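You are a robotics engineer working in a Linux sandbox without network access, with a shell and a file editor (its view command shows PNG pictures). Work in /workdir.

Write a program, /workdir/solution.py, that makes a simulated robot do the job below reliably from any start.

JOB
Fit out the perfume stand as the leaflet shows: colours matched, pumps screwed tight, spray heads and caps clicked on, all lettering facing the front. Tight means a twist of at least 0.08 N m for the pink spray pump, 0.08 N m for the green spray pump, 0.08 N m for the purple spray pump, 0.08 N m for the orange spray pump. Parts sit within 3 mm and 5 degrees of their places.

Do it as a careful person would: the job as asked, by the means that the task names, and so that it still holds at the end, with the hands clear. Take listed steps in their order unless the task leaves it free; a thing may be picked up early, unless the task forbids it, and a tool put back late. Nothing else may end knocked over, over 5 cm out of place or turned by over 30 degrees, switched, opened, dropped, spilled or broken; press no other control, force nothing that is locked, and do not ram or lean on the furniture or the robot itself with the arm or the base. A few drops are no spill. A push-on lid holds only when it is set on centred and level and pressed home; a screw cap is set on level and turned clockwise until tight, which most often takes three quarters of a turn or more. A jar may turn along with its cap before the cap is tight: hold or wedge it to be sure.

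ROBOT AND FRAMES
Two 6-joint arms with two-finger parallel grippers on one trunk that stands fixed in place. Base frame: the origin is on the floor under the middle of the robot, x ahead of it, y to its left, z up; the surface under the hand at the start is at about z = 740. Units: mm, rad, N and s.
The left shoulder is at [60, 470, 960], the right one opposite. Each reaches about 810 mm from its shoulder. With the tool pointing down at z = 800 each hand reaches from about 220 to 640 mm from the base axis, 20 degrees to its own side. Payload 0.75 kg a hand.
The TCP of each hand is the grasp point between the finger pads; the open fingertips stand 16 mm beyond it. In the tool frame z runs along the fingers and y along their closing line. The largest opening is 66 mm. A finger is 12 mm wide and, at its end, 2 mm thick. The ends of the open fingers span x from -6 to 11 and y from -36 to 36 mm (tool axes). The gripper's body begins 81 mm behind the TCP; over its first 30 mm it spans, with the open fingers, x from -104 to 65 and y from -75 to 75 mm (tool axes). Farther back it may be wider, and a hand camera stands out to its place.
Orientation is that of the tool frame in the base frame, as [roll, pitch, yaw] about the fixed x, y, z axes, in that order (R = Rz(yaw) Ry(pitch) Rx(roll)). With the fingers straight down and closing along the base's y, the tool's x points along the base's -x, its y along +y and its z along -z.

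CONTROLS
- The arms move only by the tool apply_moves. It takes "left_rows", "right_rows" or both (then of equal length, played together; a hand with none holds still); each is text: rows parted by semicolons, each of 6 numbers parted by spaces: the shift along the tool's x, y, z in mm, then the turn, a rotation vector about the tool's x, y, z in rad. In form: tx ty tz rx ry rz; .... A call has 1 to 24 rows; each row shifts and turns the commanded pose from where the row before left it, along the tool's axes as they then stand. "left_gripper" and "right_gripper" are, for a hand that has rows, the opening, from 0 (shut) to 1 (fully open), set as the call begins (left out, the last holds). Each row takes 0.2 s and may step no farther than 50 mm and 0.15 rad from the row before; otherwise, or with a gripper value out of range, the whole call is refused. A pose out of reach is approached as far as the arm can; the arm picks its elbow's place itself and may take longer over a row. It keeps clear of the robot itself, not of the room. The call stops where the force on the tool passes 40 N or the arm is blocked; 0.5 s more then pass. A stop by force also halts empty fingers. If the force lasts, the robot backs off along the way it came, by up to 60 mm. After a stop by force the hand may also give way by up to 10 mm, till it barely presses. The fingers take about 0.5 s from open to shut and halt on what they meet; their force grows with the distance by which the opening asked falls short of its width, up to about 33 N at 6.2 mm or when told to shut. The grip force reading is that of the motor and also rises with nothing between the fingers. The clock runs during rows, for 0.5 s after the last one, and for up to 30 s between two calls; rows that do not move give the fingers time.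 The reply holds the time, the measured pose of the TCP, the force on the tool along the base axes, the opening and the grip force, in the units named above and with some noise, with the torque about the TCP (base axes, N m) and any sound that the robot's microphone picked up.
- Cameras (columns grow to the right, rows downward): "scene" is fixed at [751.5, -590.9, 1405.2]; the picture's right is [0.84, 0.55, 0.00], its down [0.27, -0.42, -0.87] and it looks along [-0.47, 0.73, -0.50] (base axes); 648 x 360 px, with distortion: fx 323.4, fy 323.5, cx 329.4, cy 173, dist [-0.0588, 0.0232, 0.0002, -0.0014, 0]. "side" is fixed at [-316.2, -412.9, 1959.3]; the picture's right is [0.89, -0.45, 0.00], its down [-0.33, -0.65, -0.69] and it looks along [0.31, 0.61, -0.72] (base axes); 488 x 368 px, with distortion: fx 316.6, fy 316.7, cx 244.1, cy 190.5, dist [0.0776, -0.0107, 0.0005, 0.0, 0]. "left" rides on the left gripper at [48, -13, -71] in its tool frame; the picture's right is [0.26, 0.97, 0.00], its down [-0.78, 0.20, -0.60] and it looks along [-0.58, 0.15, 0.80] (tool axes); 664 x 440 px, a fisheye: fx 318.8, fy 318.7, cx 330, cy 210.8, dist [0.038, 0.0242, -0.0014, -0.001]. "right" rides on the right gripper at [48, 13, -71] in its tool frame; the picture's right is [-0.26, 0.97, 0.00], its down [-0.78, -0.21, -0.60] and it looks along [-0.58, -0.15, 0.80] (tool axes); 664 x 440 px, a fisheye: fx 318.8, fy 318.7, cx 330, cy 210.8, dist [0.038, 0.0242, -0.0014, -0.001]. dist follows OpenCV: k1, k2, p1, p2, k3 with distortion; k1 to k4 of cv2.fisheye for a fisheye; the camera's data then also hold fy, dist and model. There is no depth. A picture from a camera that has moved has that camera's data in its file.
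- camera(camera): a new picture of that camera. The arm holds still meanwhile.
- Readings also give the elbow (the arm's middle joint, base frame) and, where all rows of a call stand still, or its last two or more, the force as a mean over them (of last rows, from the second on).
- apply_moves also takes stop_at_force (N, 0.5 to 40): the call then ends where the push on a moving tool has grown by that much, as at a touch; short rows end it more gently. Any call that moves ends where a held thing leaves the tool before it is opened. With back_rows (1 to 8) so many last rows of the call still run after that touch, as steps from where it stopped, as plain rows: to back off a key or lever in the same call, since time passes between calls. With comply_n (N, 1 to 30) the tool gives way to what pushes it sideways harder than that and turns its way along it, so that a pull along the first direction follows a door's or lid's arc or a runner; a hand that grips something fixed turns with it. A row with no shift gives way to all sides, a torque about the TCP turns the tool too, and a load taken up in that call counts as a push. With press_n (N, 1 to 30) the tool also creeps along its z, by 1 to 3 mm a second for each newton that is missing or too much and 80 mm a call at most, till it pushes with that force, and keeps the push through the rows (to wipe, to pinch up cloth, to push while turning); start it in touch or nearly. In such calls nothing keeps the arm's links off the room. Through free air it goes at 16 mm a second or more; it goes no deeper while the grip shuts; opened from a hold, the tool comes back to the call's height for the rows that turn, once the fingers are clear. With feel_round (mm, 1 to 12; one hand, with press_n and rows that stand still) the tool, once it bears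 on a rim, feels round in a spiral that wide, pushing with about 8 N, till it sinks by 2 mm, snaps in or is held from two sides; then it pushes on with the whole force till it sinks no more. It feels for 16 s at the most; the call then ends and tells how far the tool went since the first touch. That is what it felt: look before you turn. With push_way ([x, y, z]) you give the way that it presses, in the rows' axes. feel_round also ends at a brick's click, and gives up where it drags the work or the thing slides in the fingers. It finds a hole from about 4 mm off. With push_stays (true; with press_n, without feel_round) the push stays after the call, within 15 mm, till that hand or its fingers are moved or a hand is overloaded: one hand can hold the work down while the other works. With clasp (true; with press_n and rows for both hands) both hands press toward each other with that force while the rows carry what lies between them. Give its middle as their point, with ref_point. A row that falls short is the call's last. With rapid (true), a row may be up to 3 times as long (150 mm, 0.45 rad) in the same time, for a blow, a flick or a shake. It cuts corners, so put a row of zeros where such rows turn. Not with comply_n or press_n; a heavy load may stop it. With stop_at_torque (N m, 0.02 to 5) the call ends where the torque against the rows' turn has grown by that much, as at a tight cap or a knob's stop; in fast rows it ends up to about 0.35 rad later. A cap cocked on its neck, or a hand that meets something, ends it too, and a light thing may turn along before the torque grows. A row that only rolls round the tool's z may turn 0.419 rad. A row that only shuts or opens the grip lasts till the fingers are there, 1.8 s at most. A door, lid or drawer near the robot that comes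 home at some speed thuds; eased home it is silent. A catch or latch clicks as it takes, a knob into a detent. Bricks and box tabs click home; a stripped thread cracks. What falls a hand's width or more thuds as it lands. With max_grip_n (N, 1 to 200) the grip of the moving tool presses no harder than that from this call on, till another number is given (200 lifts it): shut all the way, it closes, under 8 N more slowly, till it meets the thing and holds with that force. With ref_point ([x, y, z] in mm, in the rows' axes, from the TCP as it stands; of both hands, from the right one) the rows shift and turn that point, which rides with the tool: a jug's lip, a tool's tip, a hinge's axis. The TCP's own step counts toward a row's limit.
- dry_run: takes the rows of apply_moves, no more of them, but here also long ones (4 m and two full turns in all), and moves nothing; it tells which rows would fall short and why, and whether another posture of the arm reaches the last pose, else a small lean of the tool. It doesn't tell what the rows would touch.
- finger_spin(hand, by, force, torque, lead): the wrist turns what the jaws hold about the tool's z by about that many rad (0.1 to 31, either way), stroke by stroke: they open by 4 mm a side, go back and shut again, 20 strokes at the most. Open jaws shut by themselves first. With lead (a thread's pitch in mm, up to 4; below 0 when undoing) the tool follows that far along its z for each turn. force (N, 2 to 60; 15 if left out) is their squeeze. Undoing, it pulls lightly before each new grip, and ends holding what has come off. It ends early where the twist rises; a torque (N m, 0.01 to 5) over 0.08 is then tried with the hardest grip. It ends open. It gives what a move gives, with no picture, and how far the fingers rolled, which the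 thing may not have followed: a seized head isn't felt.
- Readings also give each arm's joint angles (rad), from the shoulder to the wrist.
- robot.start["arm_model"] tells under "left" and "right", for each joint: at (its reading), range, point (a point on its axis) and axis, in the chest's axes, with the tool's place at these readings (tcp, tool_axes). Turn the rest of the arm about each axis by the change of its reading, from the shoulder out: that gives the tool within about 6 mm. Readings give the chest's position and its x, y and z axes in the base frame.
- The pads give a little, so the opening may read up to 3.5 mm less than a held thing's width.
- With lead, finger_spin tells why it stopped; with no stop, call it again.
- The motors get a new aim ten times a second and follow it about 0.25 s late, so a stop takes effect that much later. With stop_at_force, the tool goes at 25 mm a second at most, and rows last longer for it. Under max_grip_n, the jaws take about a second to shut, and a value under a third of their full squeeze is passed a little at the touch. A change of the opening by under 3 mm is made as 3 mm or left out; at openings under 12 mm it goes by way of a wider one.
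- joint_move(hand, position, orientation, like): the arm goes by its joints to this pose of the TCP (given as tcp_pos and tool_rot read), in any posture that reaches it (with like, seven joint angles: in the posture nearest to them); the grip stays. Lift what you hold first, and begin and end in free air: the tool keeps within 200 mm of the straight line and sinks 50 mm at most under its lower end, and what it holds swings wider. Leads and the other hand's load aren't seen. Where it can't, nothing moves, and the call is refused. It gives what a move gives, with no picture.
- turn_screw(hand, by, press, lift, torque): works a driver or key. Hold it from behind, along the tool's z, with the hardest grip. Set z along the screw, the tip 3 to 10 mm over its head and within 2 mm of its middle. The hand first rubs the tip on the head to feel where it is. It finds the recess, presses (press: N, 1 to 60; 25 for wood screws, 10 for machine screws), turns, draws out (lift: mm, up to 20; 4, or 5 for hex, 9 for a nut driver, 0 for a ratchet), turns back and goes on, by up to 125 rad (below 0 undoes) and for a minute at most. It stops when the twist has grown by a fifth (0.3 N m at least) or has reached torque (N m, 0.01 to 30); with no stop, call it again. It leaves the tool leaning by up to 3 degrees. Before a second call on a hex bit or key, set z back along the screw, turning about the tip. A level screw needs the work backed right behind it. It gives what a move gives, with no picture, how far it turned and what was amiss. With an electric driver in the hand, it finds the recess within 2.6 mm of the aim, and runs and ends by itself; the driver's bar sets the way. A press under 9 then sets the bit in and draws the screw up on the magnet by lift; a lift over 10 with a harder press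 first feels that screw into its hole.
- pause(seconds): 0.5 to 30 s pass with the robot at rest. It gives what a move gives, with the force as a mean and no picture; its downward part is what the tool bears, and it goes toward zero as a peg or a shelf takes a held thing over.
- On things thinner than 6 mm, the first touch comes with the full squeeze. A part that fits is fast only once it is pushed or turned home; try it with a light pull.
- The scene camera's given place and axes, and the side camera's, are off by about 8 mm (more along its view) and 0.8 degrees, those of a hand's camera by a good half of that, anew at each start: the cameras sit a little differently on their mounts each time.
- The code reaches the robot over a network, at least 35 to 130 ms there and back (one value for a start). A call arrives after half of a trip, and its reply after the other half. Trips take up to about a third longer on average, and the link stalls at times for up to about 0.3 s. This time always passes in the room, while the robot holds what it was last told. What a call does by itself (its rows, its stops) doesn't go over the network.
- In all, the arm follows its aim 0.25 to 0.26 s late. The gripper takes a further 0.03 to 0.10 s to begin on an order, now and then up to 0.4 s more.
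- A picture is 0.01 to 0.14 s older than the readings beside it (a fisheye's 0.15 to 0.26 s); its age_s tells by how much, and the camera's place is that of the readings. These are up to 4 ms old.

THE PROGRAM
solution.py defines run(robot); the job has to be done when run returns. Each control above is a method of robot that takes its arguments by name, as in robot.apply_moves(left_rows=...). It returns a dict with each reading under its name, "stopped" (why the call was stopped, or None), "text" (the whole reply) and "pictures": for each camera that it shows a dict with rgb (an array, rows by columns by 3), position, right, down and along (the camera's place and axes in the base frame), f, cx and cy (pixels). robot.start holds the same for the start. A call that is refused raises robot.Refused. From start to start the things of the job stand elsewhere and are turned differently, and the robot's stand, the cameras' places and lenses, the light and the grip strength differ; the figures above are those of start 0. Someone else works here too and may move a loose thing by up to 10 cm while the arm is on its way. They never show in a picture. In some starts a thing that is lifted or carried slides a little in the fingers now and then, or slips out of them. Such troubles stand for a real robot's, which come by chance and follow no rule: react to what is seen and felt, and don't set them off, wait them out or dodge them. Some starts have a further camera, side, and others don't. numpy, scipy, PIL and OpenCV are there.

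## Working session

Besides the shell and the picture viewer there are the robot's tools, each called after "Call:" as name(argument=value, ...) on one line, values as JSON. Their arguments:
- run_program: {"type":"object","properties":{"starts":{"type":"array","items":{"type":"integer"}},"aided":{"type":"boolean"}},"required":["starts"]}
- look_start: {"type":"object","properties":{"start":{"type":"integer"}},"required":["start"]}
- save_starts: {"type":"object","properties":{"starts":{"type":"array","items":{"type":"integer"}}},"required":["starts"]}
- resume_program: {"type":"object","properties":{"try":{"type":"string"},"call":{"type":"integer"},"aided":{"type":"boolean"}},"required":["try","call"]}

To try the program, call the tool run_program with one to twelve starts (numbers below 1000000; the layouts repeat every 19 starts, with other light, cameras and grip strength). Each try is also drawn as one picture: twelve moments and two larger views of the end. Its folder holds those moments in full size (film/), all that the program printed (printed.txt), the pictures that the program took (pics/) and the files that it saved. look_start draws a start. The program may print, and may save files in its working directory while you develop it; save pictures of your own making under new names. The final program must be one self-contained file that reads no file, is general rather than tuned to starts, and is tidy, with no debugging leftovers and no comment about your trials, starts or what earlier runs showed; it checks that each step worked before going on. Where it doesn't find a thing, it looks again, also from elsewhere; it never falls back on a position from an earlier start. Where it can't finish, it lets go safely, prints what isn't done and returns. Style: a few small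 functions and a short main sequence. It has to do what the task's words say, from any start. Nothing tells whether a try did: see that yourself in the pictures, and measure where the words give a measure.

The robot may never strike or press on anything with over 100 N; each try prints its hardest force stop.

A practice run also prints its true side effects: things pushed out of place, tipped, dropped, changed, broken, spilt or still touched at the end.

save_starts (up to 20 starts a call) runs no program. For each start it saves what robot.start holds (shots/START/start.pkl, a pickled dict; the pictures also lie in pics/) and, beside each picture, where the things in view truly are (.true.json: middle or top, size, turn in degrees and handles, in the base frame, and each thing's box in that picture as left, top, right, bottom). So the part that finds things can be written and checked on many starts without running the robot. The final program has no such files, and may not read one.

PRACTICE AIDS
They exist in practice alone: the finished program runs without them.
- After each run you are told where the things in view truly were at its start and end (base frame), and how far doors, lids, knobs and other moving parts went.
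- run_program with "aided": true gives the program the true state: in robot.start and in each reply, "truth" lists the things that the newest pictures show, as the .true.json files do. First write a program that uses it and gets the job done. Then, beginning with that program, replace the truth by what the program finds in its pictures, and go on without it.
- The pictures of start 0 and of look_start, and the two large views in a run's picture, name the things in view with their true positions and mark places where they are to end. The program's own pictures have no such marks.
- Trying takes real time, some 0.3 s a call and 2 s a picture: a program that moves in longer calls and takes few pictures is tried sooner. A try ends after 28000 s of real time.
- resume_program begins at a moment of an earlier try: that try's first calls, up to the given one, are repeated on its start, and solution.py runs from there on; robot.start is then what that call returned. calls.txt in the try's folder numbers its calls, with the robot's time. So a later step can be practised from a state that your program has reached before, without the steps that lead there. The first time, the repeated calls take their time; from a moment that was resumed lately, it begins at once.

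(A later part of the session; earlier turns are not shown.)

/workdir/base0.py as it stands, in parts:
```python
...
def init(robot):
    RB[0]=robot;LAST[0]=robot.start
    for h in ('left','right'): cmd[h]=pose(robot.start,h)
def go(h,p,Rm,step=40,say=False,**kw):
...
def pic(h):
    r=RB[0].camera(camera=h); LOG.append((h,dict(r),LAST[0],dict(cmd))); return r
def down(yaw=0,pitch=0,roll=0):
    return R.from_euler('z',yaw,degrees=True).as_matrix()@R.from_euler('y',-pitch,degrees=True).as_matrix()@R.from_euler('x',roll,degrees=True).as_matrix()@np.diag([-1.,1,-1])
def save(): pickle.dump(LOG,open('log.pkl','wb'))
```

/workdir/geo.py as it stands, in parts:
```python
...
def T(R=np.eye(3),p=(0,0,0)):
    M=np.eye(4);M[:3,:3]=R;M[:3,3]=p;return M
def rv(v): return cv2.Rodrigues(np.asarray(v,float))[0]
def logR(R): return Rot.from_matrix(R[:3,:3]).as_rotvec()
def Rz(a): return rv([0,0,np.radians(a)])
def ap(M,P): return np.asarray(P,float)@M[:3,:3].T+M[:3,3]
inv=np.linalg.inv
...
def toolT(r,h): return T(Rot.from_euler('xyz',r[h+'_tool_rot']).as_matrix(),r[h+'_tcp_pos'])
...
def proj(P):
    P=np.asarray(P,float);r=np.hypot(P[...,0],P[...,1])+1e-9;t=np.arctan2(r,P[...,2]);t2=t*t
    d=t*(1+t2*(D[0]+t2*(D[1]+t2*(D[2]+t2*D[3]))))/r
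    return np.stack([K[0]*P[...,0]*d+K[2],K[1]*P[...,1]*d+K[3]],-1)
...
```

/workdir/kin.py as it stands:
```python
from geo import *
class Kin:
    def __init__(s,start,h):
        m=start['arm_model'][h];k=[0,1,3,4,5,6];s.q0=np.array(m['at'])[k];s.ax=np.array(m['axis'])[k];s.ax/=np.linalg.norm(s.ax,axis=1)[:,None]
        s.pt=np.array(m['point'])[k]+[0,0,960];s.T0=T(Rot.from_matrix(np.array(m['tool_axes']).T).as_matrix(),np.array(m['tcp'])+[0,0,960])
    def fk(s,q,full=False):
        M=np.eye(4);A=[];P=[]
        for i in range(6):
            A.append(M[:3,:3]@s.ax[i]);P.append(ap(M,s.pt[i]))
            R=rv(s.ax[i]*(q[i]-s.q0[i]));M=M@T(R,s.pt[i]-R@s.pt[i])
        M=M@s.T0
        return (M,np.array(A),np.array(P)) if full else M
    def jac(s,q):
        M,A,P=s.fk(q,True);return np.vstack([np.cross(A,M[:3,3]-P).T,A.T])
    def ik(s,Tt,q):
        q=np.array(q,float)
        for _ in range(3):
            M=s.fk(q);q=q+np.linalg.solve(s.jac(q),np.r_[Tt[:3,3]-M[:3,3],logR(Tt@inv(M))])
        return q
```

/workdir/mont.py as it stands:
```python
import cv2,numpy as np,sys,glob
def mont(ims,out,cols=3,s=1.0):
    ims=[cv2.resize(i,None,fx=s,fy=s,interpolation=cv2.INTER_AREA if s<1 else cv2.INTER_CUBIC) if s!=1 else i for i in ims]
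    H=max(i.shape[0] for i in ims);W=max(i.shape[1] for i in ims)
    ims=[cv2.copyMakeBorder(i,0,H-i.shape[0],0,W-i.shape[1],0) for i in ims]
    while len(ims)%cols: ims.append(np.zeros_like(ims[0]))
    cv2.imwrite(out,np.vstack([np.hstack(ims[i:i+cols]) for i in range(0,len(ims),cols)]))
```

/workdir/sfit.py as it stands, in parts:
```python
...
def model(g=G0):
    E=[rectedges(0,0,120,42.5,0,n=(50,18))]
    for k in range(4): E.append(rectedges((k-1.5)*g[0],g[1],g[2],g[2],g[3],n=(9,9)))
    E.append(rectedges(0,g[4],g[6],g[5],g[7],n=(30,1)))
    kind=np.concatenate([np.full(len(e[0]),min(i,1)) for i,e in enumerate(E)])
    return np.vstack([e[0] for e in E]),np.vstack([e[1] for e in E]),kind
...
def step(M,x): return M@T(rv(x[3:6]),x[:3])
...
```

```bash
cd /workdir; cat > env.sh <<'E'
export OMP_NUM_THREADS=1 OPENBLAS_NUM_THREADS=1
E
. env.sh; sed -i 's/^G0=.*/G0=np.array([57.,11.05,16.5,-1.1,-29,1.6,60.4,-.6])/' sfit.py; timeout 100 python3 sfit.py >/dev/null; cat > err.py <<'E'
from kin import *
from sfit import model,step
import sys
out=pickle.load(open('sfit.pkl','rb'));P=model()[0]
def gn(f,x,it=6):
    for _ in range(it):
        e=f(x);J=np.array([(f(x+np.eye(len(x))[i]*1e-4)-e)/1e-4 for i in range(len(x))]).T
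        x=x-np.linalg.lstsq(J,e,rcond=None)[0]
    return x,J
def dl(A,B): D=inv(A)@B;return np.r_[D[:3,3],np.degrees(logR(D))]
if __name__=='__main__':
 for key,res in out.items():
    st=pickle.load(open(f'shots/{key[0][-1]}/start.pkl','rb'));k=Kin(st,key[1])
    for r in res:
        q,n,w=r['obs'];f=lambda x:((proj(ap(step(r['M'],x*np.r_[1,1,1,[np.pi/180]*3]),P))-q)*n).sum(1)*w
        e=f(np.zeros(6));J=np.array([(f(np.eye(6)[i]*1e-4)-e)/1e-4 for i in range(6)]).T;W=1/(1+(e/.4)**2)
        r['cov']=inv(J.T@(J*W[:,None])/1.**2)
    print(key,'sd',np.median([np.sqrt(np.diag(r['cov'])) for r in res],0))
    X0=inv(res[0]['tool'])@res[0]['C']
    Q=[k.ik(r['tool'],np.array(r['q'])[[0,1,3,4,5,6]]) for r in res]
    def grav(q):
        M,A,Pp=k.fk(q,True);c=[(Pp[1]+Pp[2])/2,(Pp[2]+Pp[4])/2,ap(M,[0,0,-110])];m=[.8,.8,.9]
        return np.array([sum(mm*np.cross(cc-Pp[i],[0,0,-.01])@A[i] for j,(cc,mm) in enumerate(zip(c,m)) if j>=[0,0,1,2,2,2][i]) for i in range(6)])
    G=np.array([grav(q) for q in Q])
    def mdl(x,q,g):
        return k.fk(q+np.radians(x[:6]+np.r_[0,x[6:10],0]*g))@X0@T(rv(np.radians(x[13:16])),x[10:13])
    sig=np.r_[[2]*6,.3,.3,2,2,4,4,4,.5,.5,.5,.3,.3,.3,.3]
    def f(x,full=False):
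        S=res[0]['S']@T(Rz(x[19]),x[16:19]);E=[dl(r['M'],inv(mdl(x,q,g))@S) for r,q,g in zip(res,Q,G)]
        if full: return np.array(E)
        E=np.array(E)/[1,1,1,.7,.7,.7];E=E/(1+(E**2).sum(1,keepdims=True)/9)**.25
        return np.r_[E.ravel(),x/sig]
    x,J=gn(f,np.zeros(20));print(' off',x[:6],'comp',x[6:10],'cam',(X0@T(p=x[10:13]))[:3,3],x[13:16],'S',x[16:])
    E=f(x,True);print(' rms',E.std(0))
    if key==('004_start3','right') or key==('004_start4','right'):
        for e,q,g,r in list(zip(E,Q,G,res))[:27]:
            S=res[0]['S'];Mt=S@T(Rz(x[19]),x[16:19])@inv(r['M']);Mp=mdl(x,q,g);M,A,_=k.fk(q,True)
            print('  ',q[3:],e,'wrist',np.linalg.solve(A[3:].T,np.degrees(logR(Mt@inv(Mp)))),g[3:5],r['ni'])
E
timeout 250 python3 -u err.py
```

```text
('004_start3', 'left') sd [0.14 0.09 0.2  0.3  0.15 0.08]
 off [ 0.22 -0.56  0.33 -0.65 -0.07  0.65] comp [ 0.08 -0.06  0.31  0.59] cam [ 50.68 -13.71 -77.37] [ 0.1  -0.2  -0.18] S [-0.02  0.   -0.02 -0.15]
 rms [2.25 2.35 1.26 0.4  0.3  0.1 ]
('004_start3', 'right') sd [0.13 0.09 0.21 0.34 0.16 0.08]
 off [-0.59 -0.82  0.13  2.04 -0.16 -2.34] comp [0.06 0.04 0.57 0.11] cam [ 51.76  12.67 -75.24] [-0.09  0.29  0.04] S [-0.05 -0.01  0.   -0.15]
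 rms [0.28 0.28 0.39 0.36 0.13 0.06]
   [-0.04  1.46  1.7 ] [-0.19 -0.12  0.03  0.29 -0.09 -0.01] wrist [-0.3   0.05  0.08] [ 0.03 -0.1 ] 180
   [-0.25  0.96  1.18] [ 0.29  0.47 -0.65  0.25 -0.16  0.04] wrist [-0.28  0.17  0.07] [0.14 0.05] 216
   [-0.47  1.27  2.07] [ 0.28  0.1  -0.46  0.49 -0.06  0.01] wrist [-0.48  0.18  0.1 ] [ 0.32 -0.09] 208
   [-0.15  1.73  1.45] [ 0.39 -0.35 -0.2   0.57 -0.    0.01] wrist [-0.57 -0.03  0.01] [ 0.12 -0.15] 238
   [-0.15  1.41  0.89] [-0.05 -0.57 -0.23  0.52 -0.05  0.03] wrist [-0.53  0.06  0.09] [ 0.11 -0.07] 218
   [0.15 1.28 0.13] [-0.54  0.06  0.48 -1.03  0.02  0.08] wrist [ 1.03  0.3  -0.37] [-0.11 -0.03] 216
   [-0.28  1.58  1.62] [ 0.38  0.07 -0.22  0.32  0.11  0.02] wrist [-0.32 -0.09  0.07] [ 0.22 -0.16] 235
   [0.05 1.17 1.73] [-0.1   0.23  0.2   0.19 -0.06 -0.01] wrist [-0.22  0.01  0.09] [-0.04  0.01] 175
   [-0.16  0.84  0.68] [ 0.07  0.06 -0.56  0.71 -0.09  0.03] wrist [-0.92  0.09  0.43] [0.08 0.16] 195
   [-0.37  1.58  2.15] [-0.69 -0.67  1.05  0.01  0.13  0.21] wrist [-0.06 -0.19 -0.14] [ 0.28 -0.17] 181
   [0.06 1.03 1.9 ] [-0.03  0.21  0.73  0.25  0.46  0.09] wrist [-0.16 -0.49 -0.05] [-0.03  0.06] 152
   [-0.08  1.73  1.85] [ 0.51 -0.27 -0.52  0.61  0.06  0.05] wrist [-0.61 -0.11 -0.03] [ 0.06 -0.14] 247
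   [0.12 1.38 1.81] [-0.34  0.07  0.72 -0.31  0.24 -0.01] wrist [ 0.37 -0.14 -0.13] [-0.09 -0.11] 127
   [-0.08  0.81  0.45] [ 0.3  -0.09 -0.32  0.7  -0.16 -0.06] wrist [-0.96  0.11  0.51] [0.04 0.22] 208
   [0.02 1.66 1.84] [ 0.2   0.09 -0.33  0.56 -0.12 -0.01] wrist [-0.56  0.05  0.06] [-0.01 -0.14] 240
   [0.16 1.19 1.42] [-0.17  0.16  0.18  0.09  0.06  0.01] wrist [-0.08 -0.08 -0.  ] [-0.11  0.03] 255
   [-0.25  1.49  1.53] [ 0.38 -0.43 -0.2   0.48 -0.02  0.09] wrist [-0.49  0.04 -0.  ] [ 0.19 -0.1 ] 225
   [-0.06  1.44  1.74] [ 0.01 -0.05 -0.11  0.53  0.05 -0.01] wrist [-0.53 -0.08  0.12] [ 0.05 -0.05] 240
   [-0.05  2.01  0.66] [-0.5  -0.56  0.62  0.07  0.   -0.01] wrist [-0.07 -0.01 -0.  ] [ 0.03 -0.18] 224
   [-0.03  1.51  1.92] [ 0.06  0.12 -0.32  0.06  0.03 -0.01] wrist [-0.05 -0.04  0.02] [ 0.02 -0.08] 226
   [ 0.15  1.15 -2.77] [ 0.19  0.19  0.36  0.35  0.44 -0.1 ] wrist [-0.25 -0.52  0.12] [-0.11  0.04] 204
   [ 0.17  0.99 -2.37] [-0.47  0.4   0.4   0.13  0.07 -0.11] wrist [-0.14 -0.13  0.15] [-0.1   0.09] 315
   [ 0.15  0.96 -2.36] [-0.06  0.11 -0.04  0.15  0.02 -0.03] wrist [-0.17 -0.07  0.11] [-0.08  0.07] 291
   [ 0.12  1.33 -2.24] [ 0.12 -0.26  0.38  0.21  0.09 -0.02] wrist [-0.2  -0.14  0.05] [-0.09 -0.01] 252
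   [-0.    1.26 -1.53] [ 0.15 -0.29  0.12 -0.04 -0.13  0.06] wrist [ 0.02  0.14 -0.07] [ 0.   -0.03] 270
   [-0.16  1.25 -2.58] [ 0.34  0.08 -0.26 -0.24  0.08  0.04] wrist [ 0.26 -0.08 -0.12] [ 0.11 -0.03] 210
   [-0.02  1.18  1.23] [ 0.02  0.22  0.16 -0.11  0.02  0.04] wrist [ 0.12 -0.01 -0.09] [ 0.01 -0.01] 248
('004_start4', 'left') sd [0.14 0.13 0.25 0.32 0.19 0.11]
 off [-0.01 -0.57  0.28  0.61 -0.69 -1.02] comp [ 0.03  0.01  0.58 -0.14] cam [ 48.38 -18.3  -75.47] [0.1  0.12 0.25] S [ 0.01  0.   -0.02  0.  ]
 rms [1.36 1.26 0.51 0.34 0.31 0.11]
('004_start4', 'right') sd [0.14 0.09 0.23 0.31 0.16 0.08]
 off [ 0.57 -0.29  0.21 -1.36 -0.04  0.86] comp [ 0.03 -0.1   0.59  0.32] cam [ 49.91  13.92 -76.25] [-0.09 -0.02  0.05] S [ 0.03  0.01 -0.02  0.19]
 rms [0.23 0.21 0.33 0.4  0.26 0.11]
   [-0.08  1.28  1.29] [ 0.06 -0.12 -0.07  0.34 -0.01 -0.03] wrist [-0.3  -0.17  0.16] [ 0.06 -0.08] 207
   [-0.18  0.74  0.65] [ 0.06 -0.24  0.2  -0.07 -0.53 -0.18] wrist [-0.28  0.53  0.29] [0.08 0.13] 186
   [-0.58  0.86  1.83] [ 0.66 -0.19 -0.34  0.33 -0.39 -0.  ] wrist [-0.43  0.35  0.11] [ 0.27 -0.01] 216
   [-0.22  1.34  1.1 ] [-0.08  0.19 -0.01  0.06 -0.08  0.07] wrist [-0.1   0.04 -0.04] [ 0.16 -0.11] 235
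   [-0.17  1.16  0.48] [-0.19 -0.15 -0.3   0.07 -0.48 -0.13] wrist [-0.28  0.43  0.18] [ 0.11 -0.02] 227
   [ 0.12  1.27 -0.33] [-0.4  -0.37  0.17  1.71 -0.8  -0.13] wrist [-1.85 -0.65  0.77] [-0.08 -0.07] 181
   [-0.37  1.2   1.35] [ 0.47 -0.09 -0.12  0.17 -0.18 -0.02] wrist [-0.22  0.14  0.08] [ 0.24 -0.11] 243
   [0.06 1.11 1.24] [-0.08  0.27  0.04  0.7   0.06 -0.04] wrist [-0.54 -0.51  0.27] [-0.04 -0.03] 188
   [0.04 0.71 0.01] [-0.06  0.35  0.02  0.09 -0.45 -0.09] wrist [-0.56  0.29  0.44] [-0.02  0.18] 225
   [-0.46  1.17  1.91] [ 0.36 -0.69  0.87  0.18  0.2   0.37] wrist [-0.21 -0.34 -0.15] [ 0.29 -0.11] 174
   [0.1  1.   1.36] [-0.01 -0.15  0.91 -0.05  0.43  0.15] wrist [ 0.41 -0.26 -0.38] [-0.06  0.02] 169
   [-0.15  1.41  1.47] [ 0.02  0.29 -0.41  0.25 -0.03  0.03] wrist [-0.24 -0.08  0.06] [ 0.11 -0.11] 244
   [0.06 1.32 1.37] [-0.16  0.    0.61  0.57  0.47  0.02] wrist [-0.12 -0.73 -0.02] [-0.05 -0.14] 160
   [ 0.16  0.76 -0.29] [ 0.11 -0.09 -0.26  0.43 -0.37 -0.06] wrist [-0.82 -0.05  0.51] [-0.08  0.2 ] 230
   [-0.06  1.43  1.43] [-0.05  0.15 -0.21  0.49 -0.08 -0.13] wrist [-0.44 -0.17  0.27] [ 0.04 -0.14] 229
   [0.18 1.2  0.91] [-0.37  0.1   0.06  0.52  0.05 -0.16] wrist [-0.35 -0.42  0.23] [-0.12 -0.04] 245
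   [-0.31  1.13  1.2 ] [ 0.4  -0.12 -0.22  0.05 -0.04  0.12] wrist [-0.08 -0.01 -0.08] [ 0.2  -0.05] 227
   [-0.07  1.22  1.29] [ 0.18 -0.04 -0.2   0.19  0.06  0.05] wrist [-0.14 -0.15  0.01] [ 0.05 -0.03] 255
   [-0.14  1.57  0.22] [-0.04 -0.22  0.65 -0.79 -0.22 -0.11] wrist [ 0.58  0.58 -0.09] [ 0.11 -0.17] 224
   [-0.06  1.33  1.41] [-0.01  0.34 -0.29  0.14 -0.06 -0.  ] wrist [-0.15 -0.02  0.05] [ 0.05 -0.08] 241
   [ 0.15  1.16 -3.05] [ 0.14 -0.03 -0.14  0.24  0.14 -0.23] wrist [-0.08 -0.29  0.23] [-0.1  -0.03] 220
   [ 0.18  1.06 -2.67] [-0.21  0.03 -0.02  0.27 -0.21 -0.13] wrist [-0.38 -0.09  0.3 ] [-0.11  0.02] 306
   [ 0.15  0.99 -2.65] [-0.26  0.14  0.38 -0.07 -0.27 -0.18] wrist [-0.17  0.22  0.3 ] [-0.09  0.01] 274
   [ 0.1   1.32 -2.51] [-0.2   0.03  0.17  0.33 -0.18 -0.06] wrist [-0.38 -0.08  0.17] [-0.08 -0.06] 299
   [-0.02  1.21 -1.79] [ 0.03 -0.18 -0.05 -0.33 -0.54 -0.04] wrist [-0.03  0.63  0.04] [ 0.01 -0.06] 236
   [-0.18  1.13 -2.81] [ 0.11  0.19 -0.11 -0.53 -0.14 -0.01] wrist [ 0.47  0.35 -0.26] [ 0.11 -0.04] 215
   [-0.03  1.12  0.97] [ 0.   -0.05 -0.16 -0.12 -0.05 -0.08] wrist [0.08 0.11 0.03] [ 0.02 -0.03] 248
```

```bash
cd /workdir; . env.sh; sed -i "s/if key==('004_start3','right') or key==('004_start4','right'):/if key==('004_start3','left'):/; s/print('  ',q\[3:\],e,.*/print('  ',q,e,r['ni'])/" err.py; timeout 250 python3 -u err.py | head -31
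```

```text
('004_start3', 'left') sd [0.14 0.09 0.2  0.3  0.15 0.08]
 off [ 0.22 -0.56  0.33 -0.65 -0.07  0.65] comp [ 0.08 -0.06  0.31  0.59] cam [ 50.68 -13.71 -77.37] [ 0.1  -0.2  -0.18] S [-0.02  0.   -0.02 -0.15]
 rms [2.25 2.35 1.26 0.4  0.3  0.1 ]
   [ 1.07  0.22  1.92 -0.06  0.57  0.44] [ 0.63 -4.31  2.01  0.72 -0.23 -0.01] 279
   [ 1.06  0.67  1.24 -0.06  1.21  0.98] [ 2.48 -2.48  5.25  0.31 -0.18  0.14] 237
   [1.03 0.4  1.71 0.08 0.74 0.  ] [-0.43 -4.15  2.76  0.67 -0.04  0.16] 238
   [ 1.08  0.6   1.32 -0.12  1.25 -0.05] [-1.04 -3.52  4.46  0.2   0.16  0.33] 184
   [ 1.18  0.54  1.5  -0.29  1.09  1.46] [ 3.33 -2.2   4.11  0.48 -0.03  0.22] 216
   [ 1.01  0.75  0.95 -0.    1.57  0.37] [ 0.89 -3.33  6.05  0.02  0.09  0.27] 230
   [ 0.97  0.55  1.49  0.09  1.01 -0.54] [-2.43 -3.01  3.17  0.72  0.12  0.21] 236
   [ 1.08  0.73  1.04 -0.1   1.47  0.6 ] [ 1.49 -3.13  5.36  0.06 -0.01  0.2 ] 230
   [ 1.04  0.29  1.84 -0.01  0.71 -0.21] [-2.37 -4.66  2.96  0.15  0.4   0.5 ] 233
   [ 1.12  0.89  0.68 -0.16  1.7  -0.09] [-1.1  -3.5   6.65  0.09 -0.07  0.35] 205
   [ 1.09  1.12  0.26 -0.11  1.93 -0.06] [-1.31 -3.93  6.76  0.31 -0.17  0.35] 231
   [ 1.15  0.37  1.65 -0.19  0.93  0.04] [-1.19 -3.77  2.33  0.74  0.39  0.45] 216
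   [ 1.06  0.57  1.4  -0.12  1.14  1.07] [ 2.79 -2.65  4.52  0.16 -0.01  0.22] 217
   [ 1.25  0.58  1.42 -0.45  1.06  1.33] [ 2.87 -3.05  3.69  0.35 -0.04  0.11] 246
   [1.05 0.95 0.7  0.01 1.68 0.89] [ 2.22 -2.05  6.46  0.   -0.14  0.22] 274
   [1.02 0.72 1.2  0.06 1.27 0.62] [ 1.66 -2.78  5.42 -0.11 -0.12  0.19] 216
   [ 0.97  0.47  1.5   0.11  1.01 -0.49] [-2.18 -3.15  2.74  0.89  0.12  0.21] 236
   [ 1.2   0.7   1.14 -0.28  1.32  1.21] [ 2.96 -2.41  4.47  0.12 -0.06  0.18] 245
   [1.   0.55 1.5  0.07 1.02 1.11] [ 3.03 -1.98  4.87  0.3  -0.06  0.21] 204
   [0.98 0.71 1.09 0.09 1.39 0.59] [ 1.5  -2.72  5.94 -0.1  -0.19  0.21] 267
   [ 0.99  0.68  1.14  0.09  1.33 -2.74] [-2.07  4.14  4.65  0.3   0.49  0.16] 286
   [ 1.05  0.63  1.3  -0.02  1.2  -3.05] [-0.    4.15  4.89 -0.27  0.44  0.1 ] 250
   [ 0.91  0.5   1.45  0.18  1.15 -1.77] [-5.01  0.46  3.93  0.31  0.58  0.22] 225
   [ 1.05  1.13  0.28  0.01  1.91 -2.05] [-3.65  2.66  6.57  0.62  0.79  0.08] 222
   [ 0.99  1.03  0.49  0.07  1.79 -2.42] [-2.67  3.72  5.6   0.33  0.43  0.15] 267
   [ 1.01  0.74  1.    0.05  1.54 -1.61] [-3.88  1.19  5.17 -1.46  0.77  0.18] 185
   [0.98 0.66 1.23 0.09 1.3  0.66] [ 1.7  -2.64  5.75  0.04 -0.26  0.19] 249
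('004_start3', 'right') sd [0.13 0.09 0.21 0.34 0.16 0.08]Traceback (most recent call last):
  File "/workdir/err.py", line 33, in <module>
    x,J=gn(f,np.zeros(20));print(' off',x[:6],'comp',x[6:10],'cam',(X0@T(p=x[10:13]))[:3,3],x[13:16],'S',x[16:])
                           ~~~~~^^^^^^^^^^^^^^^^^^^^^^^^^^^^^^^^^^^^^^^^^^^^^^^^^^^^^^^^^^^^^^^^^^^^^^^^^^^^^^^^
BrokenPipeError: [Errno 32] Broken pipe
```

```bash
cd /workdir; . env.sh; python3 - <<'E'
s=open('err.py').read()
s=s.replace("E=np.array(E)/[1,1,1,.7,.7,.7];E=E/(1+(E**2).sum(1,keepdims=True)/9)**.25","E=np.array(E)/[.3,.3,.4,.8,.3,.15]*(np.array([r['ni'] for r in res])[:,None]/230)**2")
s=s.replace("np.zeros(20));","np.zeros(23),4);").replace(".3,.3,.3,.3]",".3,.3,.3,.3,3,3,3]").replace("return k.fk(q+","return T(p=x[20:23])@k.fk(q+")
s=s.replace("if key==('004_start3','left'):","if 0:").replace("print(' rms',E.std(0))","print(' rms',np.sqrt((E**2).mean(0)),'\\n sd',np.sqrt(np.diag(inv(J.T@J))))")
open('err.py','w').write(s)
E
timeout 250 python3 -u err.py
```

```text
('004_start3', 'left') sd [0.14 0.09 0.2  0.3  0.15 0.08]
 off [-0.02  0.2   0.49 -0.83  0.17  0.57] comp [-0.01 -0.17  0.09  0.08] cam [ 53.65 -14.67 -80.86] [ 0.31 -0.38 -0.31] S [-0.02  0.02 -0.01 -0.25 -2.45 -0.99  0.57]
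 rms [0.2  0.15 0.32 0.49 0.14 0.1 ] 
 sd [0.23 0.31 0.4  0.04 0.12 0.5  0.02 0.1  0.31 0.26 0.51 0.72 0.91 0.07 0.29 0.39 0.3  0.3  0.3  0.23 1.94 1.18 1.9 ]
('004_start3', 'right') sd [0.13 0.09 0.21 0.34 0.16 0.08]
 off [-0.41 -0.29 -0.06  2.22 -0.28 -2.19] comp [0.03 0.05 0.4  0.06] cam [ 51.35  12.75 -75.6 ] [-0.    0.25  0.02] S [-0.01 -0.02 -0.01 -0.21  1.52 -2.01  1.31]
 rms [0.25 0.2  0.36 0.51 0.12 0.06] 
 sd [0.24 0.36 0.36 0.06 0.12 0.5  0.02 0.09 0.34 0.31 0.48 0.84 1.03 0.08 0.29 0.39 0.3  0.3  0.3  0.23 1.92 1.19 1.96]
('004_start4', 'left') sd [0.14 0.13 0.25 0.32 0.19 0.11]
 off [ 0.05 -0.33 -0.39  0.83 -1.22 -1.25] comp [ 0.    0.25  1.   -0.23] cam [ 49.08 -19.42 -74.22] [ 0.26 -0.09  0.13] S [ 0.    0.   -0.04 -0.01 -0.22  0.13  4.4 ]
 rms [0.32 0.17 0.34 0.42 0.22 0.1 ] 
 sd [0.22 0.31 0.35 0.05 0.1  0.5  0.02 0.08 0.31 0.26 0.47 0.73 0.94 0.08 0.29 0.39 0.3  0.3  0.3  0.22 2.07 1.11 1.79]
('004_start4', 'right') sd [0.14 0.09 0.23 0.31 0.16 0.08]
 off [ 0.32  0.08  0.15 -1.24 -0.2   0.7 ] comp [ 0.02 -0.04  0.22 -0.03] cam [ 49.43  13.66 -77.54] [0.07 0.02 0.08] S [ 0.02  0.01 -0.01  0.11 -0.6   1.67  1.43]
 rms [0.14 0.18 0.3  0.61 0.21 0.1 ] 
 sd [0.25 0.41 0.32 0.05 0.14 0.5  0.03 0.08 0.34 0.29 0.47 0.79 0.94 0.08 0.29 0.39 0.3  0.3  0.3  0.24 1.82 1.33 1.95]
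```

```bash
cd /workdir; . env.sh
python3 - <<'E'
from kin import *
out=pickle.load(open('sfit.pkl','rb'))
for key,res in out.items():
    st=pickle.load(open(f'shots/{key[0][-1]}/start.pkl','rb'));k=Kin(st,key[1])
    Q=np.array([k.ik(r['tool'],np.array(r['q'])[[0,1,3,4,5,6]]) for r in res])
    C=np.array([k.ik(T(r['cmd'][1],r['cmd'][0]),q) for r,q in zip(res,Q)])
    E=(C-Q)*1000;d=np.diff(Q,axis=0);ok=(Q[1:20,2]>.4)
    print(key)
    for j in range(6):
        e=E[1:20,j][ok];dd=d[:19,j][ok];print('  q',j,'up',np.sort(e[dd>.02]).round(1),'dn',np.sort(e[dd<-.02]).round(1))
E
```

```text
('004_start3', 'left')
  q 0 up [-16.3 -14.1  -7.4   0.6   0.8   1.7   2. ] dn [-18.6 -15.1 -11.5 -11.   -9.1  -5.2  -2.1  -1.9  -1.1]
  q 1 up [ 7.7 13.9 14.2 14.5 16.6 54.  60.  74.3 94.9] dn [-21.6 -20.6 -20.  -16.1   9.7  12.2  19.9  24.9]
  q 2 up [-69.4 -69.1 -46.5 -42.7   0.3   0.7   5.6   6.2] dn [-157.  -120.4  -82.2  -73.5  -13.1   -9.5   -7.3   -5.8    2.5]
  q 3 up [ 1.3  4.5  8.3 13.5 27.5 31.7 38.1 39.3 43. ] dn [-0.8  1.3  2.4  2.5 38.3 43.4 51.4]
  q 4 up [ 1.   3.7  4.4  7.1  9.3 50.7 53.5 76.9 92.1] dn [-5.  -2.1  0.3  0.3 25.2 38.3 45.8 47.9 57. ]
  q 5 up [-4.5 -3.8 -3.2 -2.8  1.2 10.6 26.5 33.8] dn [-13.6 -12.1  -9.7  -9.2  -3.3  32.8  34.5  35.6  39.4  40.6]
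('004_start3', 'right')
  q 0 up [1.4 2.  2.2 2.6 2.7 3.  3.3 3.7 5.1] dn [-4.7 -4.5 -4.4 -3.5 -3.1 -2.8 -2.8 -2. ]
  q 1 up [-5.2  0.2  3.7  3.8  4.   4.4  8.5] dn [-39.3 -38.7 -37.6 -36.6 -33.  -32.7 -32.2 -30.7 -29.2 -21.3 -12.8]
  q 2 up [-41.6  -0.6   3.5   4.6   5.2   5.3   6.    8.2  10.6  11.2  11.6] dn [-20.6 -14.1 -10.3  -9.6  -8.7  -7.    7.4]
  q 3 up [ 8.5  8.8  9.2 11.2 11.3 11.6 12.4 13.6] dn [ 2.4  3.8  4.6  4.6  5.8  9.5  9.8 10. ]
  q 4 up [-6.2  2.7  4.3  5.7  6.2  8.8 13.8] dn [-11.1  -7.7  -6.8  -5.9  -5.7  -5.6  -1.1  -0.9  -0.5   5.   32. ]
  q 5 up [-68.6  -1.1  -0.5   0.4   2.3   3.    4.1   8.3] dn [-8.7 -8.6 -5.4 -4.9 -4.  -3.5 -3.4 -3.3 -1.7 -0.5]
('004_start4', 'left')
  q 0 up [-74.7 -73.  -64.4 -22.7 -12.2   0.9   2.3] dn [-68.1 -53.2 -49.5 -38.7  -3.6  -1.8]
  q 1 up [-278.5    4.    14.4  258.6  329.2  578.3  769. ] dn [-26.3 -14.9 -11.8  -5.9 150.1 170.2 201.  232.9]
  q 2 up [-517.4 -500.4 -403.7 -375.8  -70.7  -33.1   -6.5    4.6] dn [-1582.6 -1090.6  -612.5  -508.2    -8.2    10.    393.8]
  q 3 up [  3.9   5.1 118.2 136.5 166.6 191.2] dn [  0.6   6.9  55.   64.1 137.6 144.5 187.3 245.8]
  q 4 up [ -5.    1.8  65.1 417.2 452.4 642.2 897.5] dn [ -4.9   3.1  37.3  79.4 363.1 370.6 400.2 410.4]
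  q 5 up [-612.6 -327.8 -107.8   -0.4    3.7   22.7] dn [-115.5  -54.2  -47.3  -13.3   -2.3   68.5  109.9  137.8]
('004_start4', 'right')
  q 0 up [-2.4 -1.  -1.   0.6  0.8  2.   3.2  3.9] dn [-4.  -3.4 -2.9 -2.4 -1.7 -0.7 -0.5 -0.2]
  q 1 up [-1.1  0.2  1.4  1.7  4.9  5.   6.2] dn [-34.9 -32.6 -32.5 -32.  -30.1 -29.5 -28.7 -26.3 -18.7]
  q 2 up [-13.3  -1.8  -0.8   1.9   2.1   4.    4.6   7.3   7.3   8.2   9.2] dn [-15.6 -13.9 -13.6  -9.5  -9.1  -8.8  -7.2  -4.7]
  q 3 up [10.3 10.8 11.3 12.5 14.1 14.2 15.1 15.4 16.6 16.6] dn [ 9.1  9.7 11.3 11.4 12.2 12.5 13.5 18.6 19.7]
  q 4 up [-1.7 -0.9 -0.4  0.1  2.7  4.7  6.1  7.9] dn [-9.1 -7.4 -5.2 -5.1 -3.7 -1.3 -1.2 -1.   0.2  2.7  5.7]
  q 5 up [-11.8  -6.   -1.3  -0.3   1.6   2.3   2.4   4.3] dn [-20.2 -11.   -9.3  -8.7  -8.5  -7.   -6.7  -4.1  -3.5  -2.2  -2.1]
```

```bash
cd /workdir; (cat base0.py; sed -n '1,/^inv=/p' geo.py | grep -v mont; sed -n '/^def camT/,/^K=/p' geo.py; tail -n +2 kin.py) > base1.py; cat base1.py > solution.py; cat >> solution.py <<'E'
def run(robot):
    init(robot)
    h='right';k=Kin(robot.start,h);J=[]
    def qm(r): return k.ik(toolT(r,h),np.array(r[h+'_joint angles'])[[0,1,3,4,5,6]])
    def goq(q,tag=''):
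        M=k.fk(q);r=go(h,M[:3,3],M[:3,:3]);J.append((tag,q.copy(),qm(r),r[h+'_contact_force'],r['time']))
    go('left',[300,330,1020],down())
    for p in ([330,-250,860],[480,-90,860]):
        r=go(h,p,down());q=k.ik(T(down(),p),qm(r));u=np.array([1,1,1,1,1,1.])
        goq(q-.04*u,'pre');goq(q,'up');goq(q,'hold');goq(q,'hold')
        for i in range(1,4): goq(q+.002*i*u,'u')
        for i in range(1,14): goq(q+(.006-.004*i)*u,'d')
        for i in range(1,14): goq(q+(-.046+.004*i)*u,'u')
        robot.pause(seconds=5);goq(q+.006*u,'pause')
    pickle.dump(J,open('j.pkl','wb'))
    go(h,[350,-250,950],down())
    a=np.degrees(np.arctan2(470,290))
    go(h,[350,0,950],down(a,90),say=True)
    go('left',[350,60,1045],down(a-90),say=True);go('left',[345,0,1035],down(a-90),say=True)
    for roll in (0,30,60,90,120,150,180):
        Rm=down(a,90)@rv([0,0,np.radians(roll-90)]);go(h,[350,0,950],Rm,say=True,right_gripper=.5);go(h,[350,0,950],Rm);pic('left')
    go('left',[300,330,1020],down())
    go(h,[350,-250,1000],down())
    for h in ('left','right'):
        go(h,[430,cmd[h][0][1],1000],down(0,10))
        for o in (1,.75,.5,.3,.15,0):
            go(h,*cmd[h],**{h+'_gripper':o});go(h,*cmd[h]);pic(h)
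    save()
E
```

```text
(no output)
```

Call:
run_program(starts=[4])

```text
start 4: the program ran to its end; ended at 123 s after 138 calls; force stops 0; side effects: none; picture: runs/005_start4/film.png
truly, at the start (base frame, mm): tester stand middle [320.0, -74.0, 755.0], turned -90.0 degrees; pink perfume bottle middle [411.0, 70.0, 775.0], turned -166.0 degrees; green perfume bottle middle [344.0, 259.0, 783.0], turned 49.0 degrees; purple perfume bottle middle [397.0, 147.0, 783.0], turned -95.0 degrees; orange perfume bottle middle [298.0, 179.0, 783.0], turned -176.0 degrees; name plate middle [216.0, 220.0, 760.0], turned -98.0 degrees; pink spray pump middle [375.0, -290.0, 791.0], turned -93.0 degrees; pink spray head middle [231.0, -373.0, 755.0], turned -93.0 degrees; pink perfume cap middle [298.0, -331.0, 767.0], turned -93.0 degrees; green spray pump middle [371.0, -380.0, 791.0], turned -93.0 degrees; green spray head middle [237.0, -238.0, 755.0], turned -93.0 degrees; green perfume cap middle [300.0, -286.0, 767.0], turned -93.0 degrees; purple spray pump middle [377.0, -245.0, 791.0], turned -93.0 degrees; purple spray head middle [233.0, -328.0, 755.0], turned -93.0 degrees; purple perfume cap middle [296.0, -376.0, 767.0], turned -93.0 degrees; orange spray pump middle [373.0, -335.0, 791.0], turned -93.0 degrees
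truly, at the end (base frame, mm): tester stand middle [320.0, -74.0, 755.0], turned -90.0 degrees; pink perfume bottle middle [411.0, 70.0, 775.0], turned -166.0 degrees; green perfume bottle middle [344.0, 259.0, 783.0], turned 49.0 degrees; purple perfume bottle middle [397.0, 147.0, 783.0], turned -95.0 degrees; orange perfume bottle middle [298.0, 179.0, 783.0], turned -176.0 degrees; name plate middle [216.0, 220.0, 760.0], turned -98.0 degrees; pink spray pump middle [375.0, -290.0, 791.0], turned -93.0 degrees; pink spray head middle [231.0, -373.0, 755.0], turned -93.0 degrees; pink perfume cap middle [298.0, -331.0, 767.0], turned -93.0 degrees; green spray pump middle [371.0, -380.0, 791.0], turned -93.0 degrees; green spray head middle [237.0, -238.0, 755.0], turned -93.0 degrees; green perfume cap middle [300.0, -286.0, 767.0], turned -93.0 degrees; purple spray pump middle [377.0, -245.0, 791.0], turned -93.0 degrees; purple spray head middle [233.0, -328.0, 755.0], turned -93.0 degrees; purple perfume cap middle [296.0, -376.0, 767.0], turned -93.0 degrees; orange spray pump middle [373.0, -335.0, 791.0], turned -93.0 degrees
right 74.9 [350   0 950] err [ -1.6 -49.9  -0.7] [-10.09  15.25  -9.64] [-4.5, -7.7, 3.6] 65.9 None
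left 77.0 [ 350   60 1045] err [-2.5  2.3  4.2] [-0.79 -0.12  0.36] [-11.9, 16.0, -9.0] 65.9 None
left 78.0 [ 345    0 1035] err [ 0.8 13.3 10.3] [-1.19 -0.55 -0.05] [-4.3, 5.5, -1.9] 65.9 None
right 81.0 [350   0 950] err [ -0.5 -48.9   0.4] [-9.52 15.29 -9.56] [-2.7, -4.5, 4.0] 33.1 None
right 83.1 [350   0 950] err [ -0.7 -48.7  -0.5] [-10.32  14.75  -9.54] [-2.4, -3.6, 3.5] 33.1 None
right 85.3 [350   0 950] err [ -0.8 -48.2   0.2] [-9.93 14.87 -9.49] [-2.2, -2.7, 1.2] 33.1 None
right 87.6 [350   0 950] err [ -1.1 -47.8   0.4] [-9.96 14.78 -9.48] [-0.8, -1.3, 2.2] 33.1 None
right 89.1 [350   0 950] err [ -1.2 -48.5  -0.4] [-26.81  -8.28  -5.73] [-2.7, -5.0, 1.9] 33.1 None
right 90.7 [350   0 950] err [ -2.2 -48.3  -1.5] [-43.49 -31.78  -1.17] [-0.8, -3.3, 0.6] 33.1 None
right 92.3 [350   0 950] err [ -3.3 -48.1  -2.6] [-59.36 -55.26   4.17] [-4.1, -7.1, -1.5] 33.1 None
```

```bash
cd /workdir; . env.sh; python3 - <<'E'
from geo import *
np.set_printoptions(precision=1)
J=pickle.load(open('runs/005_start4/j.pkl','rb'));n=len(J)//2
for a,b in zip(J[:n],J[n:]):
    print('%5s %6.1f'%(a[0],(a[1]-J[1][1])[0]*1000),(a[1]-a[2])*1000,'|',(b[1]-b[2])*1000,b[3])
print(J[1][1],J[n+1][1])
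L=pickle.load(open('runs/005_start4/log.pkl','rb'))
print(L[0][2]['text'][-700:])
im=[l[1]['pictures'][l[0]]['rgb'][...,::-1].copy() for l in L]
mont([(255*(i[:300,100:560]/255.)**.6).astype('u1') for i in im[:7]],'v/a.png',4)
E
```

```text
  pre  -40.0 [ -5.2 -18.8 -16.6   7.5  -4.2  -6.9] | [ -5.2 -34.9 -17.6   7.4  -6.2  -7.7] [-0.6, -0.5, -5.4]
   up    0.0 [ 3.8  5.1  8.2 10.9  9.3 -1.2] | [ 2.   6.3 -8.3 12.3  7.3  5.6] [5.9, 4.2, 3.4]
 hold    0.0 [ 3.2  5.1  5.7  9.3 10.2 -0.9] | [  1.6   6.6 -12.6  11.8   7.7   5.3] [6.8, 4.4, 2.4]
 hold    0.0 [ 2.9  3.8  6.9  9.7  7.6 -1.4] | [  1.6   7.1 -14.6  11.8   9.1   5.3] [5.3, 4.8, 2.5]
    u    2.0 [-1.4  0.5  7.9 11.6  4.3 -5.8] | [  3.1   5.8 -10.4   8.7  -0.8   0.5] [-17.3, -16.2, -0.9]
    u    4.0 [-0.8  1.6  8.8 11.5  3.2 -7.1] | [ 2.8  2.2 -6.5 11.  -2.2  0.2] [-18.8, -17.1, -0.9]
    u    6.0 [ 1.   3.2  6.7  9.9  3.  -2. ] | [ 1.9  4.5 -4.1 13.  -0.9  1.5] [-11.4, -10.2, 0.1]
    d    2.0 [-3.4 -0.4  2.1 10.7 -4.  -6.2] | [-0.5 -0.6 -7.8  7.7 -7.  -1.7] [-14.2, -11.7, -0.9]
    d   -2.0 [ -6.5  -5.4  -0.4  12.8  -5.8 -10. ] | [ -2.9  -5.1  -4.3   7.7 -12.1  -5.9] [-13.5, -11.4, -0.3]
    d   -6.0 [-1.2 -8.1 -5.4  8.5 -7.2 -4.6] | [ -0.6 -10.3   7.9   8.  -16.   -4.2] [-15.0, -13.6, -1.2]
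    d  -10.0 [ -4.9 -12.9  -7.5  13.3  -3.8 -12.8] | [ -1.8 -13.1   7.3   7.2 -18.   -5.8] [-13.4, -12.5, -1.7]
    d  -14.0 [ -1.6 -17.8  -7.7   7.6  -5.7  -9.5] | [ -1.  -17.3  10.2   3.9  -6.4  -5. ] [12.3, 10.9, 2.0]
    d  -18.0 [ -0.6 -20.   -5.2   3.8  -9.2  -0.4] | [ -1.6 -22.9  10.1   2.5 -12.4   0.2] [-8.3, -7.5, -2.4]
    d  -22.0 [ -2.8 -23.7  -8.7   3.4  -3.6  -4.9] | [ -3.3 -26.    9.5   7.4 -15.2  -1.7] [-1.7, 0.3, -1.7]
    d  -26.0 [ -1.6 -26.2  -5.1   5.2  -8.9  -9.1] | [ -2.3 -30.9  20.8   5.6 -18.4  -2.6] [6.3, 5.4, -0.2]
    d  -30.0 [ -2.4 -26.5  -1.7   5.7 -11.7  -3.3] | [ -2.3 -34.2  15.8   8.8 -16.4  -3.7] [-1.6, -1.8, -3.0]
    d  -34.0 [ -2.2 -26.9  -2.5   8.8 -13.   -6.4] | [ -3.4 -37.2  17.5   9.7 -18.1  -6.3] [4.7, 4.6, -1.7]
    d  -38.0 [ -3.2 -23.6  -6.9   8.   -8.4  -8.1] | [ -1.4 -41.9  18.9   6.5 -14.4  -5. ] [14.5, 12.7, 0.0]
    d  -42.0 [ -0.5 -27.   -3.9   5.6 -10.1  -3. ] | [ -2.8 -45.6  14.9   4.5 -17.9   2.2] [-5.1, -4.7, -5.8]
    d  -46.0 [ -2.2 -23.9  -5.5  10.5  -5.2  -8.6] | [ -2.1 -50.   13.4   1.9 -18.8   0.9] [-2.8, -2.8, -6.3]
    u  -42.0 [  0.9 -20.2   0.3  11.2  -3.2  -5.3] | [ -0.  -43.7  18.2   7.3 -16.5   2.8] [2.2, 0.3, -4.6]
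    u  -38.0 [  4.3 -15.6   2.8  10.3   0.9  -2.9] | [  1.7 -39.7  23.3   9.9 -12.3   4.9] [13.4, 10.5, 0.4]
    u  -34.0 [  4.  -12.1   7.8  10.6  -3.3  -1. ] | [  1.6 -37.2  16.7   8.1  -7.    5. ] [5.8, 3.9, -2.4]
    u  -30.0 [ 0.9 -6.8  7.6 15.6  2.  -2.8] | [  0.7 -32.1  19.8  10.5  -6.8  -4.6] [4.0, 2.8, -0.5]
    u  -26.0 [ 1.8 -3.2  8.7 14.   4.1 -3.7] | [  3.4 -27.   16.8  12.3  -4.2  -2. ] [14.0, 11.0, 1.5]
    u  -22.0 [-0.1  0.8 10.7 14.2 -2.6 -2.4] | [  3.3 -23.3  20.4  10.   -7.3  -1. ] [8.0, 5.6, 2.4]
    u  -18.0 [ 0.4  4.9 10.5 15.7 -1.6 -7.6] | [  0.9 -18.1  15.7  14.   -2.2  -1.7] [4.6, 3.5, 1.0]
    u  -14.0 [ 1.   9.   4.4 17.2  1.5 -5.8] | [  1.8 -14.6  20.7  12.3  -8.4   0. ] [4.5, 3.7, 1.4]
    u  -10.0 [ 0.1  8.8  6.8 10.9 -1.3 -4.6] | [  2.4 -11.8  15.6  12.   -3.6   1. ] [-0.5, -0.2, 1.2]
    u   -6.0 [ 0.5  9.1  5.4 11.2  1.5 -3.1] | [ 3.1 -5.7  9.4  9.6 -3.3  4.5] [-12.0, -11.5, 0.5]
    u   -2.0 [ 2.  11.   3.4 11.1  5.9 -5.5] | [ 2.6 -3.  13.3 10.4 -3.1  4.4] [4.1, 2.8, 3.7]
    u    2.0 [ 2.3  4.6  8.6 11.5 -0.5 -1.9] | [ 3.3 -3.5 14.6 10.3 -5.7  7.7] [-5.8, -5.2, 2.0]
    u    6.0 [ 1.1  8.2  9.9 13.5  1.4 -9.1] | [ 0.4 -1.3 12.2 11.9 -5.1 -4. ] [3.3, 4.4, 4.0]
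pause    6.0 [ 2.7  5.9  6.2  9.8  0.9 -3.2] | [ 0.4 -3.8 10.  10.7 -4.8 -3.8] [-2.2, -1.8, 2.5]
[0.7 0.2 2.1 0.  0.9 0.7] [0.7 0.9 0.8 0.  1.4 0.7]
-0.04]
left_wrist_torque: [-0.31, -0.1, -0.04]
left_opening: 65.9
left_gripper_force: 0.0
left_joint angles: [1.011, 0.874, 0.0, 0.229, 0.003, 2.03, 0.459]
left_elbow: [203.1, 242.8, 1106.9]
right_tcp_pos: [349.5, -48.8, 950.6]
right_tool_rot: [-1.864, 0.112, -0.738]
right_contact_force: [-1.6, -4.5, 3.9]
right_mean force: [-2.28, -4.33, 4.23]
right_wrist_torque: [-0.22, 0.28, -0.01]
right_opening: 33.1
right_gripper_force: 0.1
right_joint angles: [1.03, 0.237, 0.0, 2.204, -2.859, 0.597, 1.497]
right_elbow: [125.9, -360.1, 1238.2]
right joints allow a turn about the tool's z of: [1.571, -4.538]
chest position: [0.1, -0.1, 960.0]
chest axes: [[1.0, 0.0, 0.0], [0.0, 1.0, 0.0], [0.0, 0.0, 1.0]]
```

View /workdir/v/a.png

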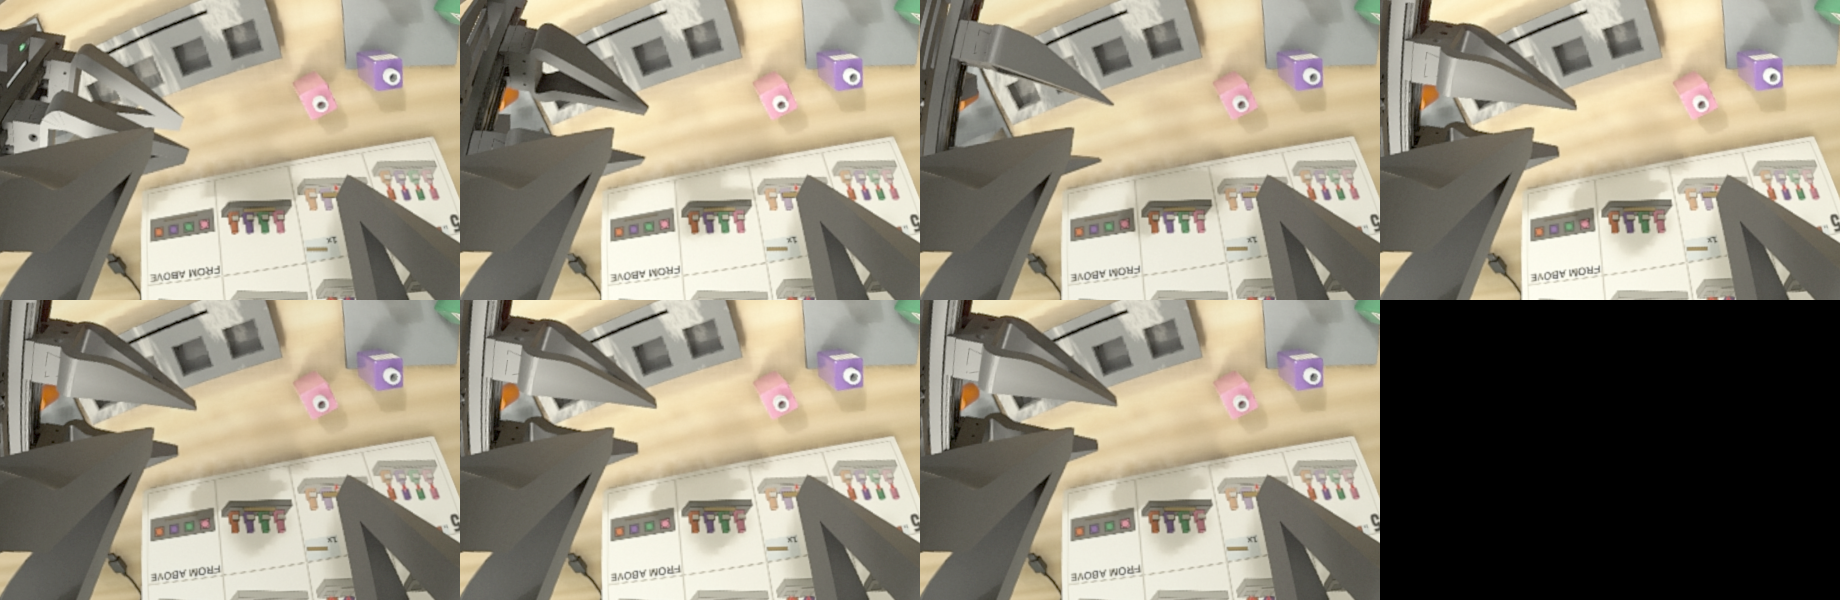

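```bash
cd /workdir; cat base1.py > solution.py; cat >> solution.py <<'E'
def run(robot):
    init(robot)
    h='right';k=Kin(robot.start,h);J=[]
    def qm(r): return np.array(r[h+'_joint angles'])[[0,1,3,4,5,6]]
    def goq(q,tag='',hold=0):
        M=k.fk(q);r=go(h,M[:3,3],M[:3,:3])
        if hold: r=go(h,M[:3,3],M[:3,:3])
        J.append((tag,q.copy(),qm(r),r[h+'_contact_force'],toolT(r,h),r[h+'_elbow'],M))
    go('left',[300,330,1020],down())
    p=[430,-130,860]
    r=go(h,p+np.array([0,0,40]),down());r=go(h,p,down());q=k.ik(T(down(),p),qm(r))
    for i in range(3): goq(q,'hold')
    for i in range(6): q[5]+=1e-4;goq(q,'tiny')
    for j,s,n in ((0,.002,6),(4,.004,6),(2,.004,8)):
        for i in range(n): q[j]+=s;goq(q,'+%d'%j)
        for i in range(n): q[j]-=s;goq(q,'-%d'%j)
    for i in range(6): q[5]+=2e-2;goq(q,'+5')
    print(robot.dry_run(right_rows='0 0 1 0 0 0')['text'])
    print(robot.dry_run(right_rows='0 0 -10 0 0 0;-400 0 0 0 0 0')['text'])
    pickle.dump(J,open('j.pkl','wb'))
E
```

```text
(no output)
```

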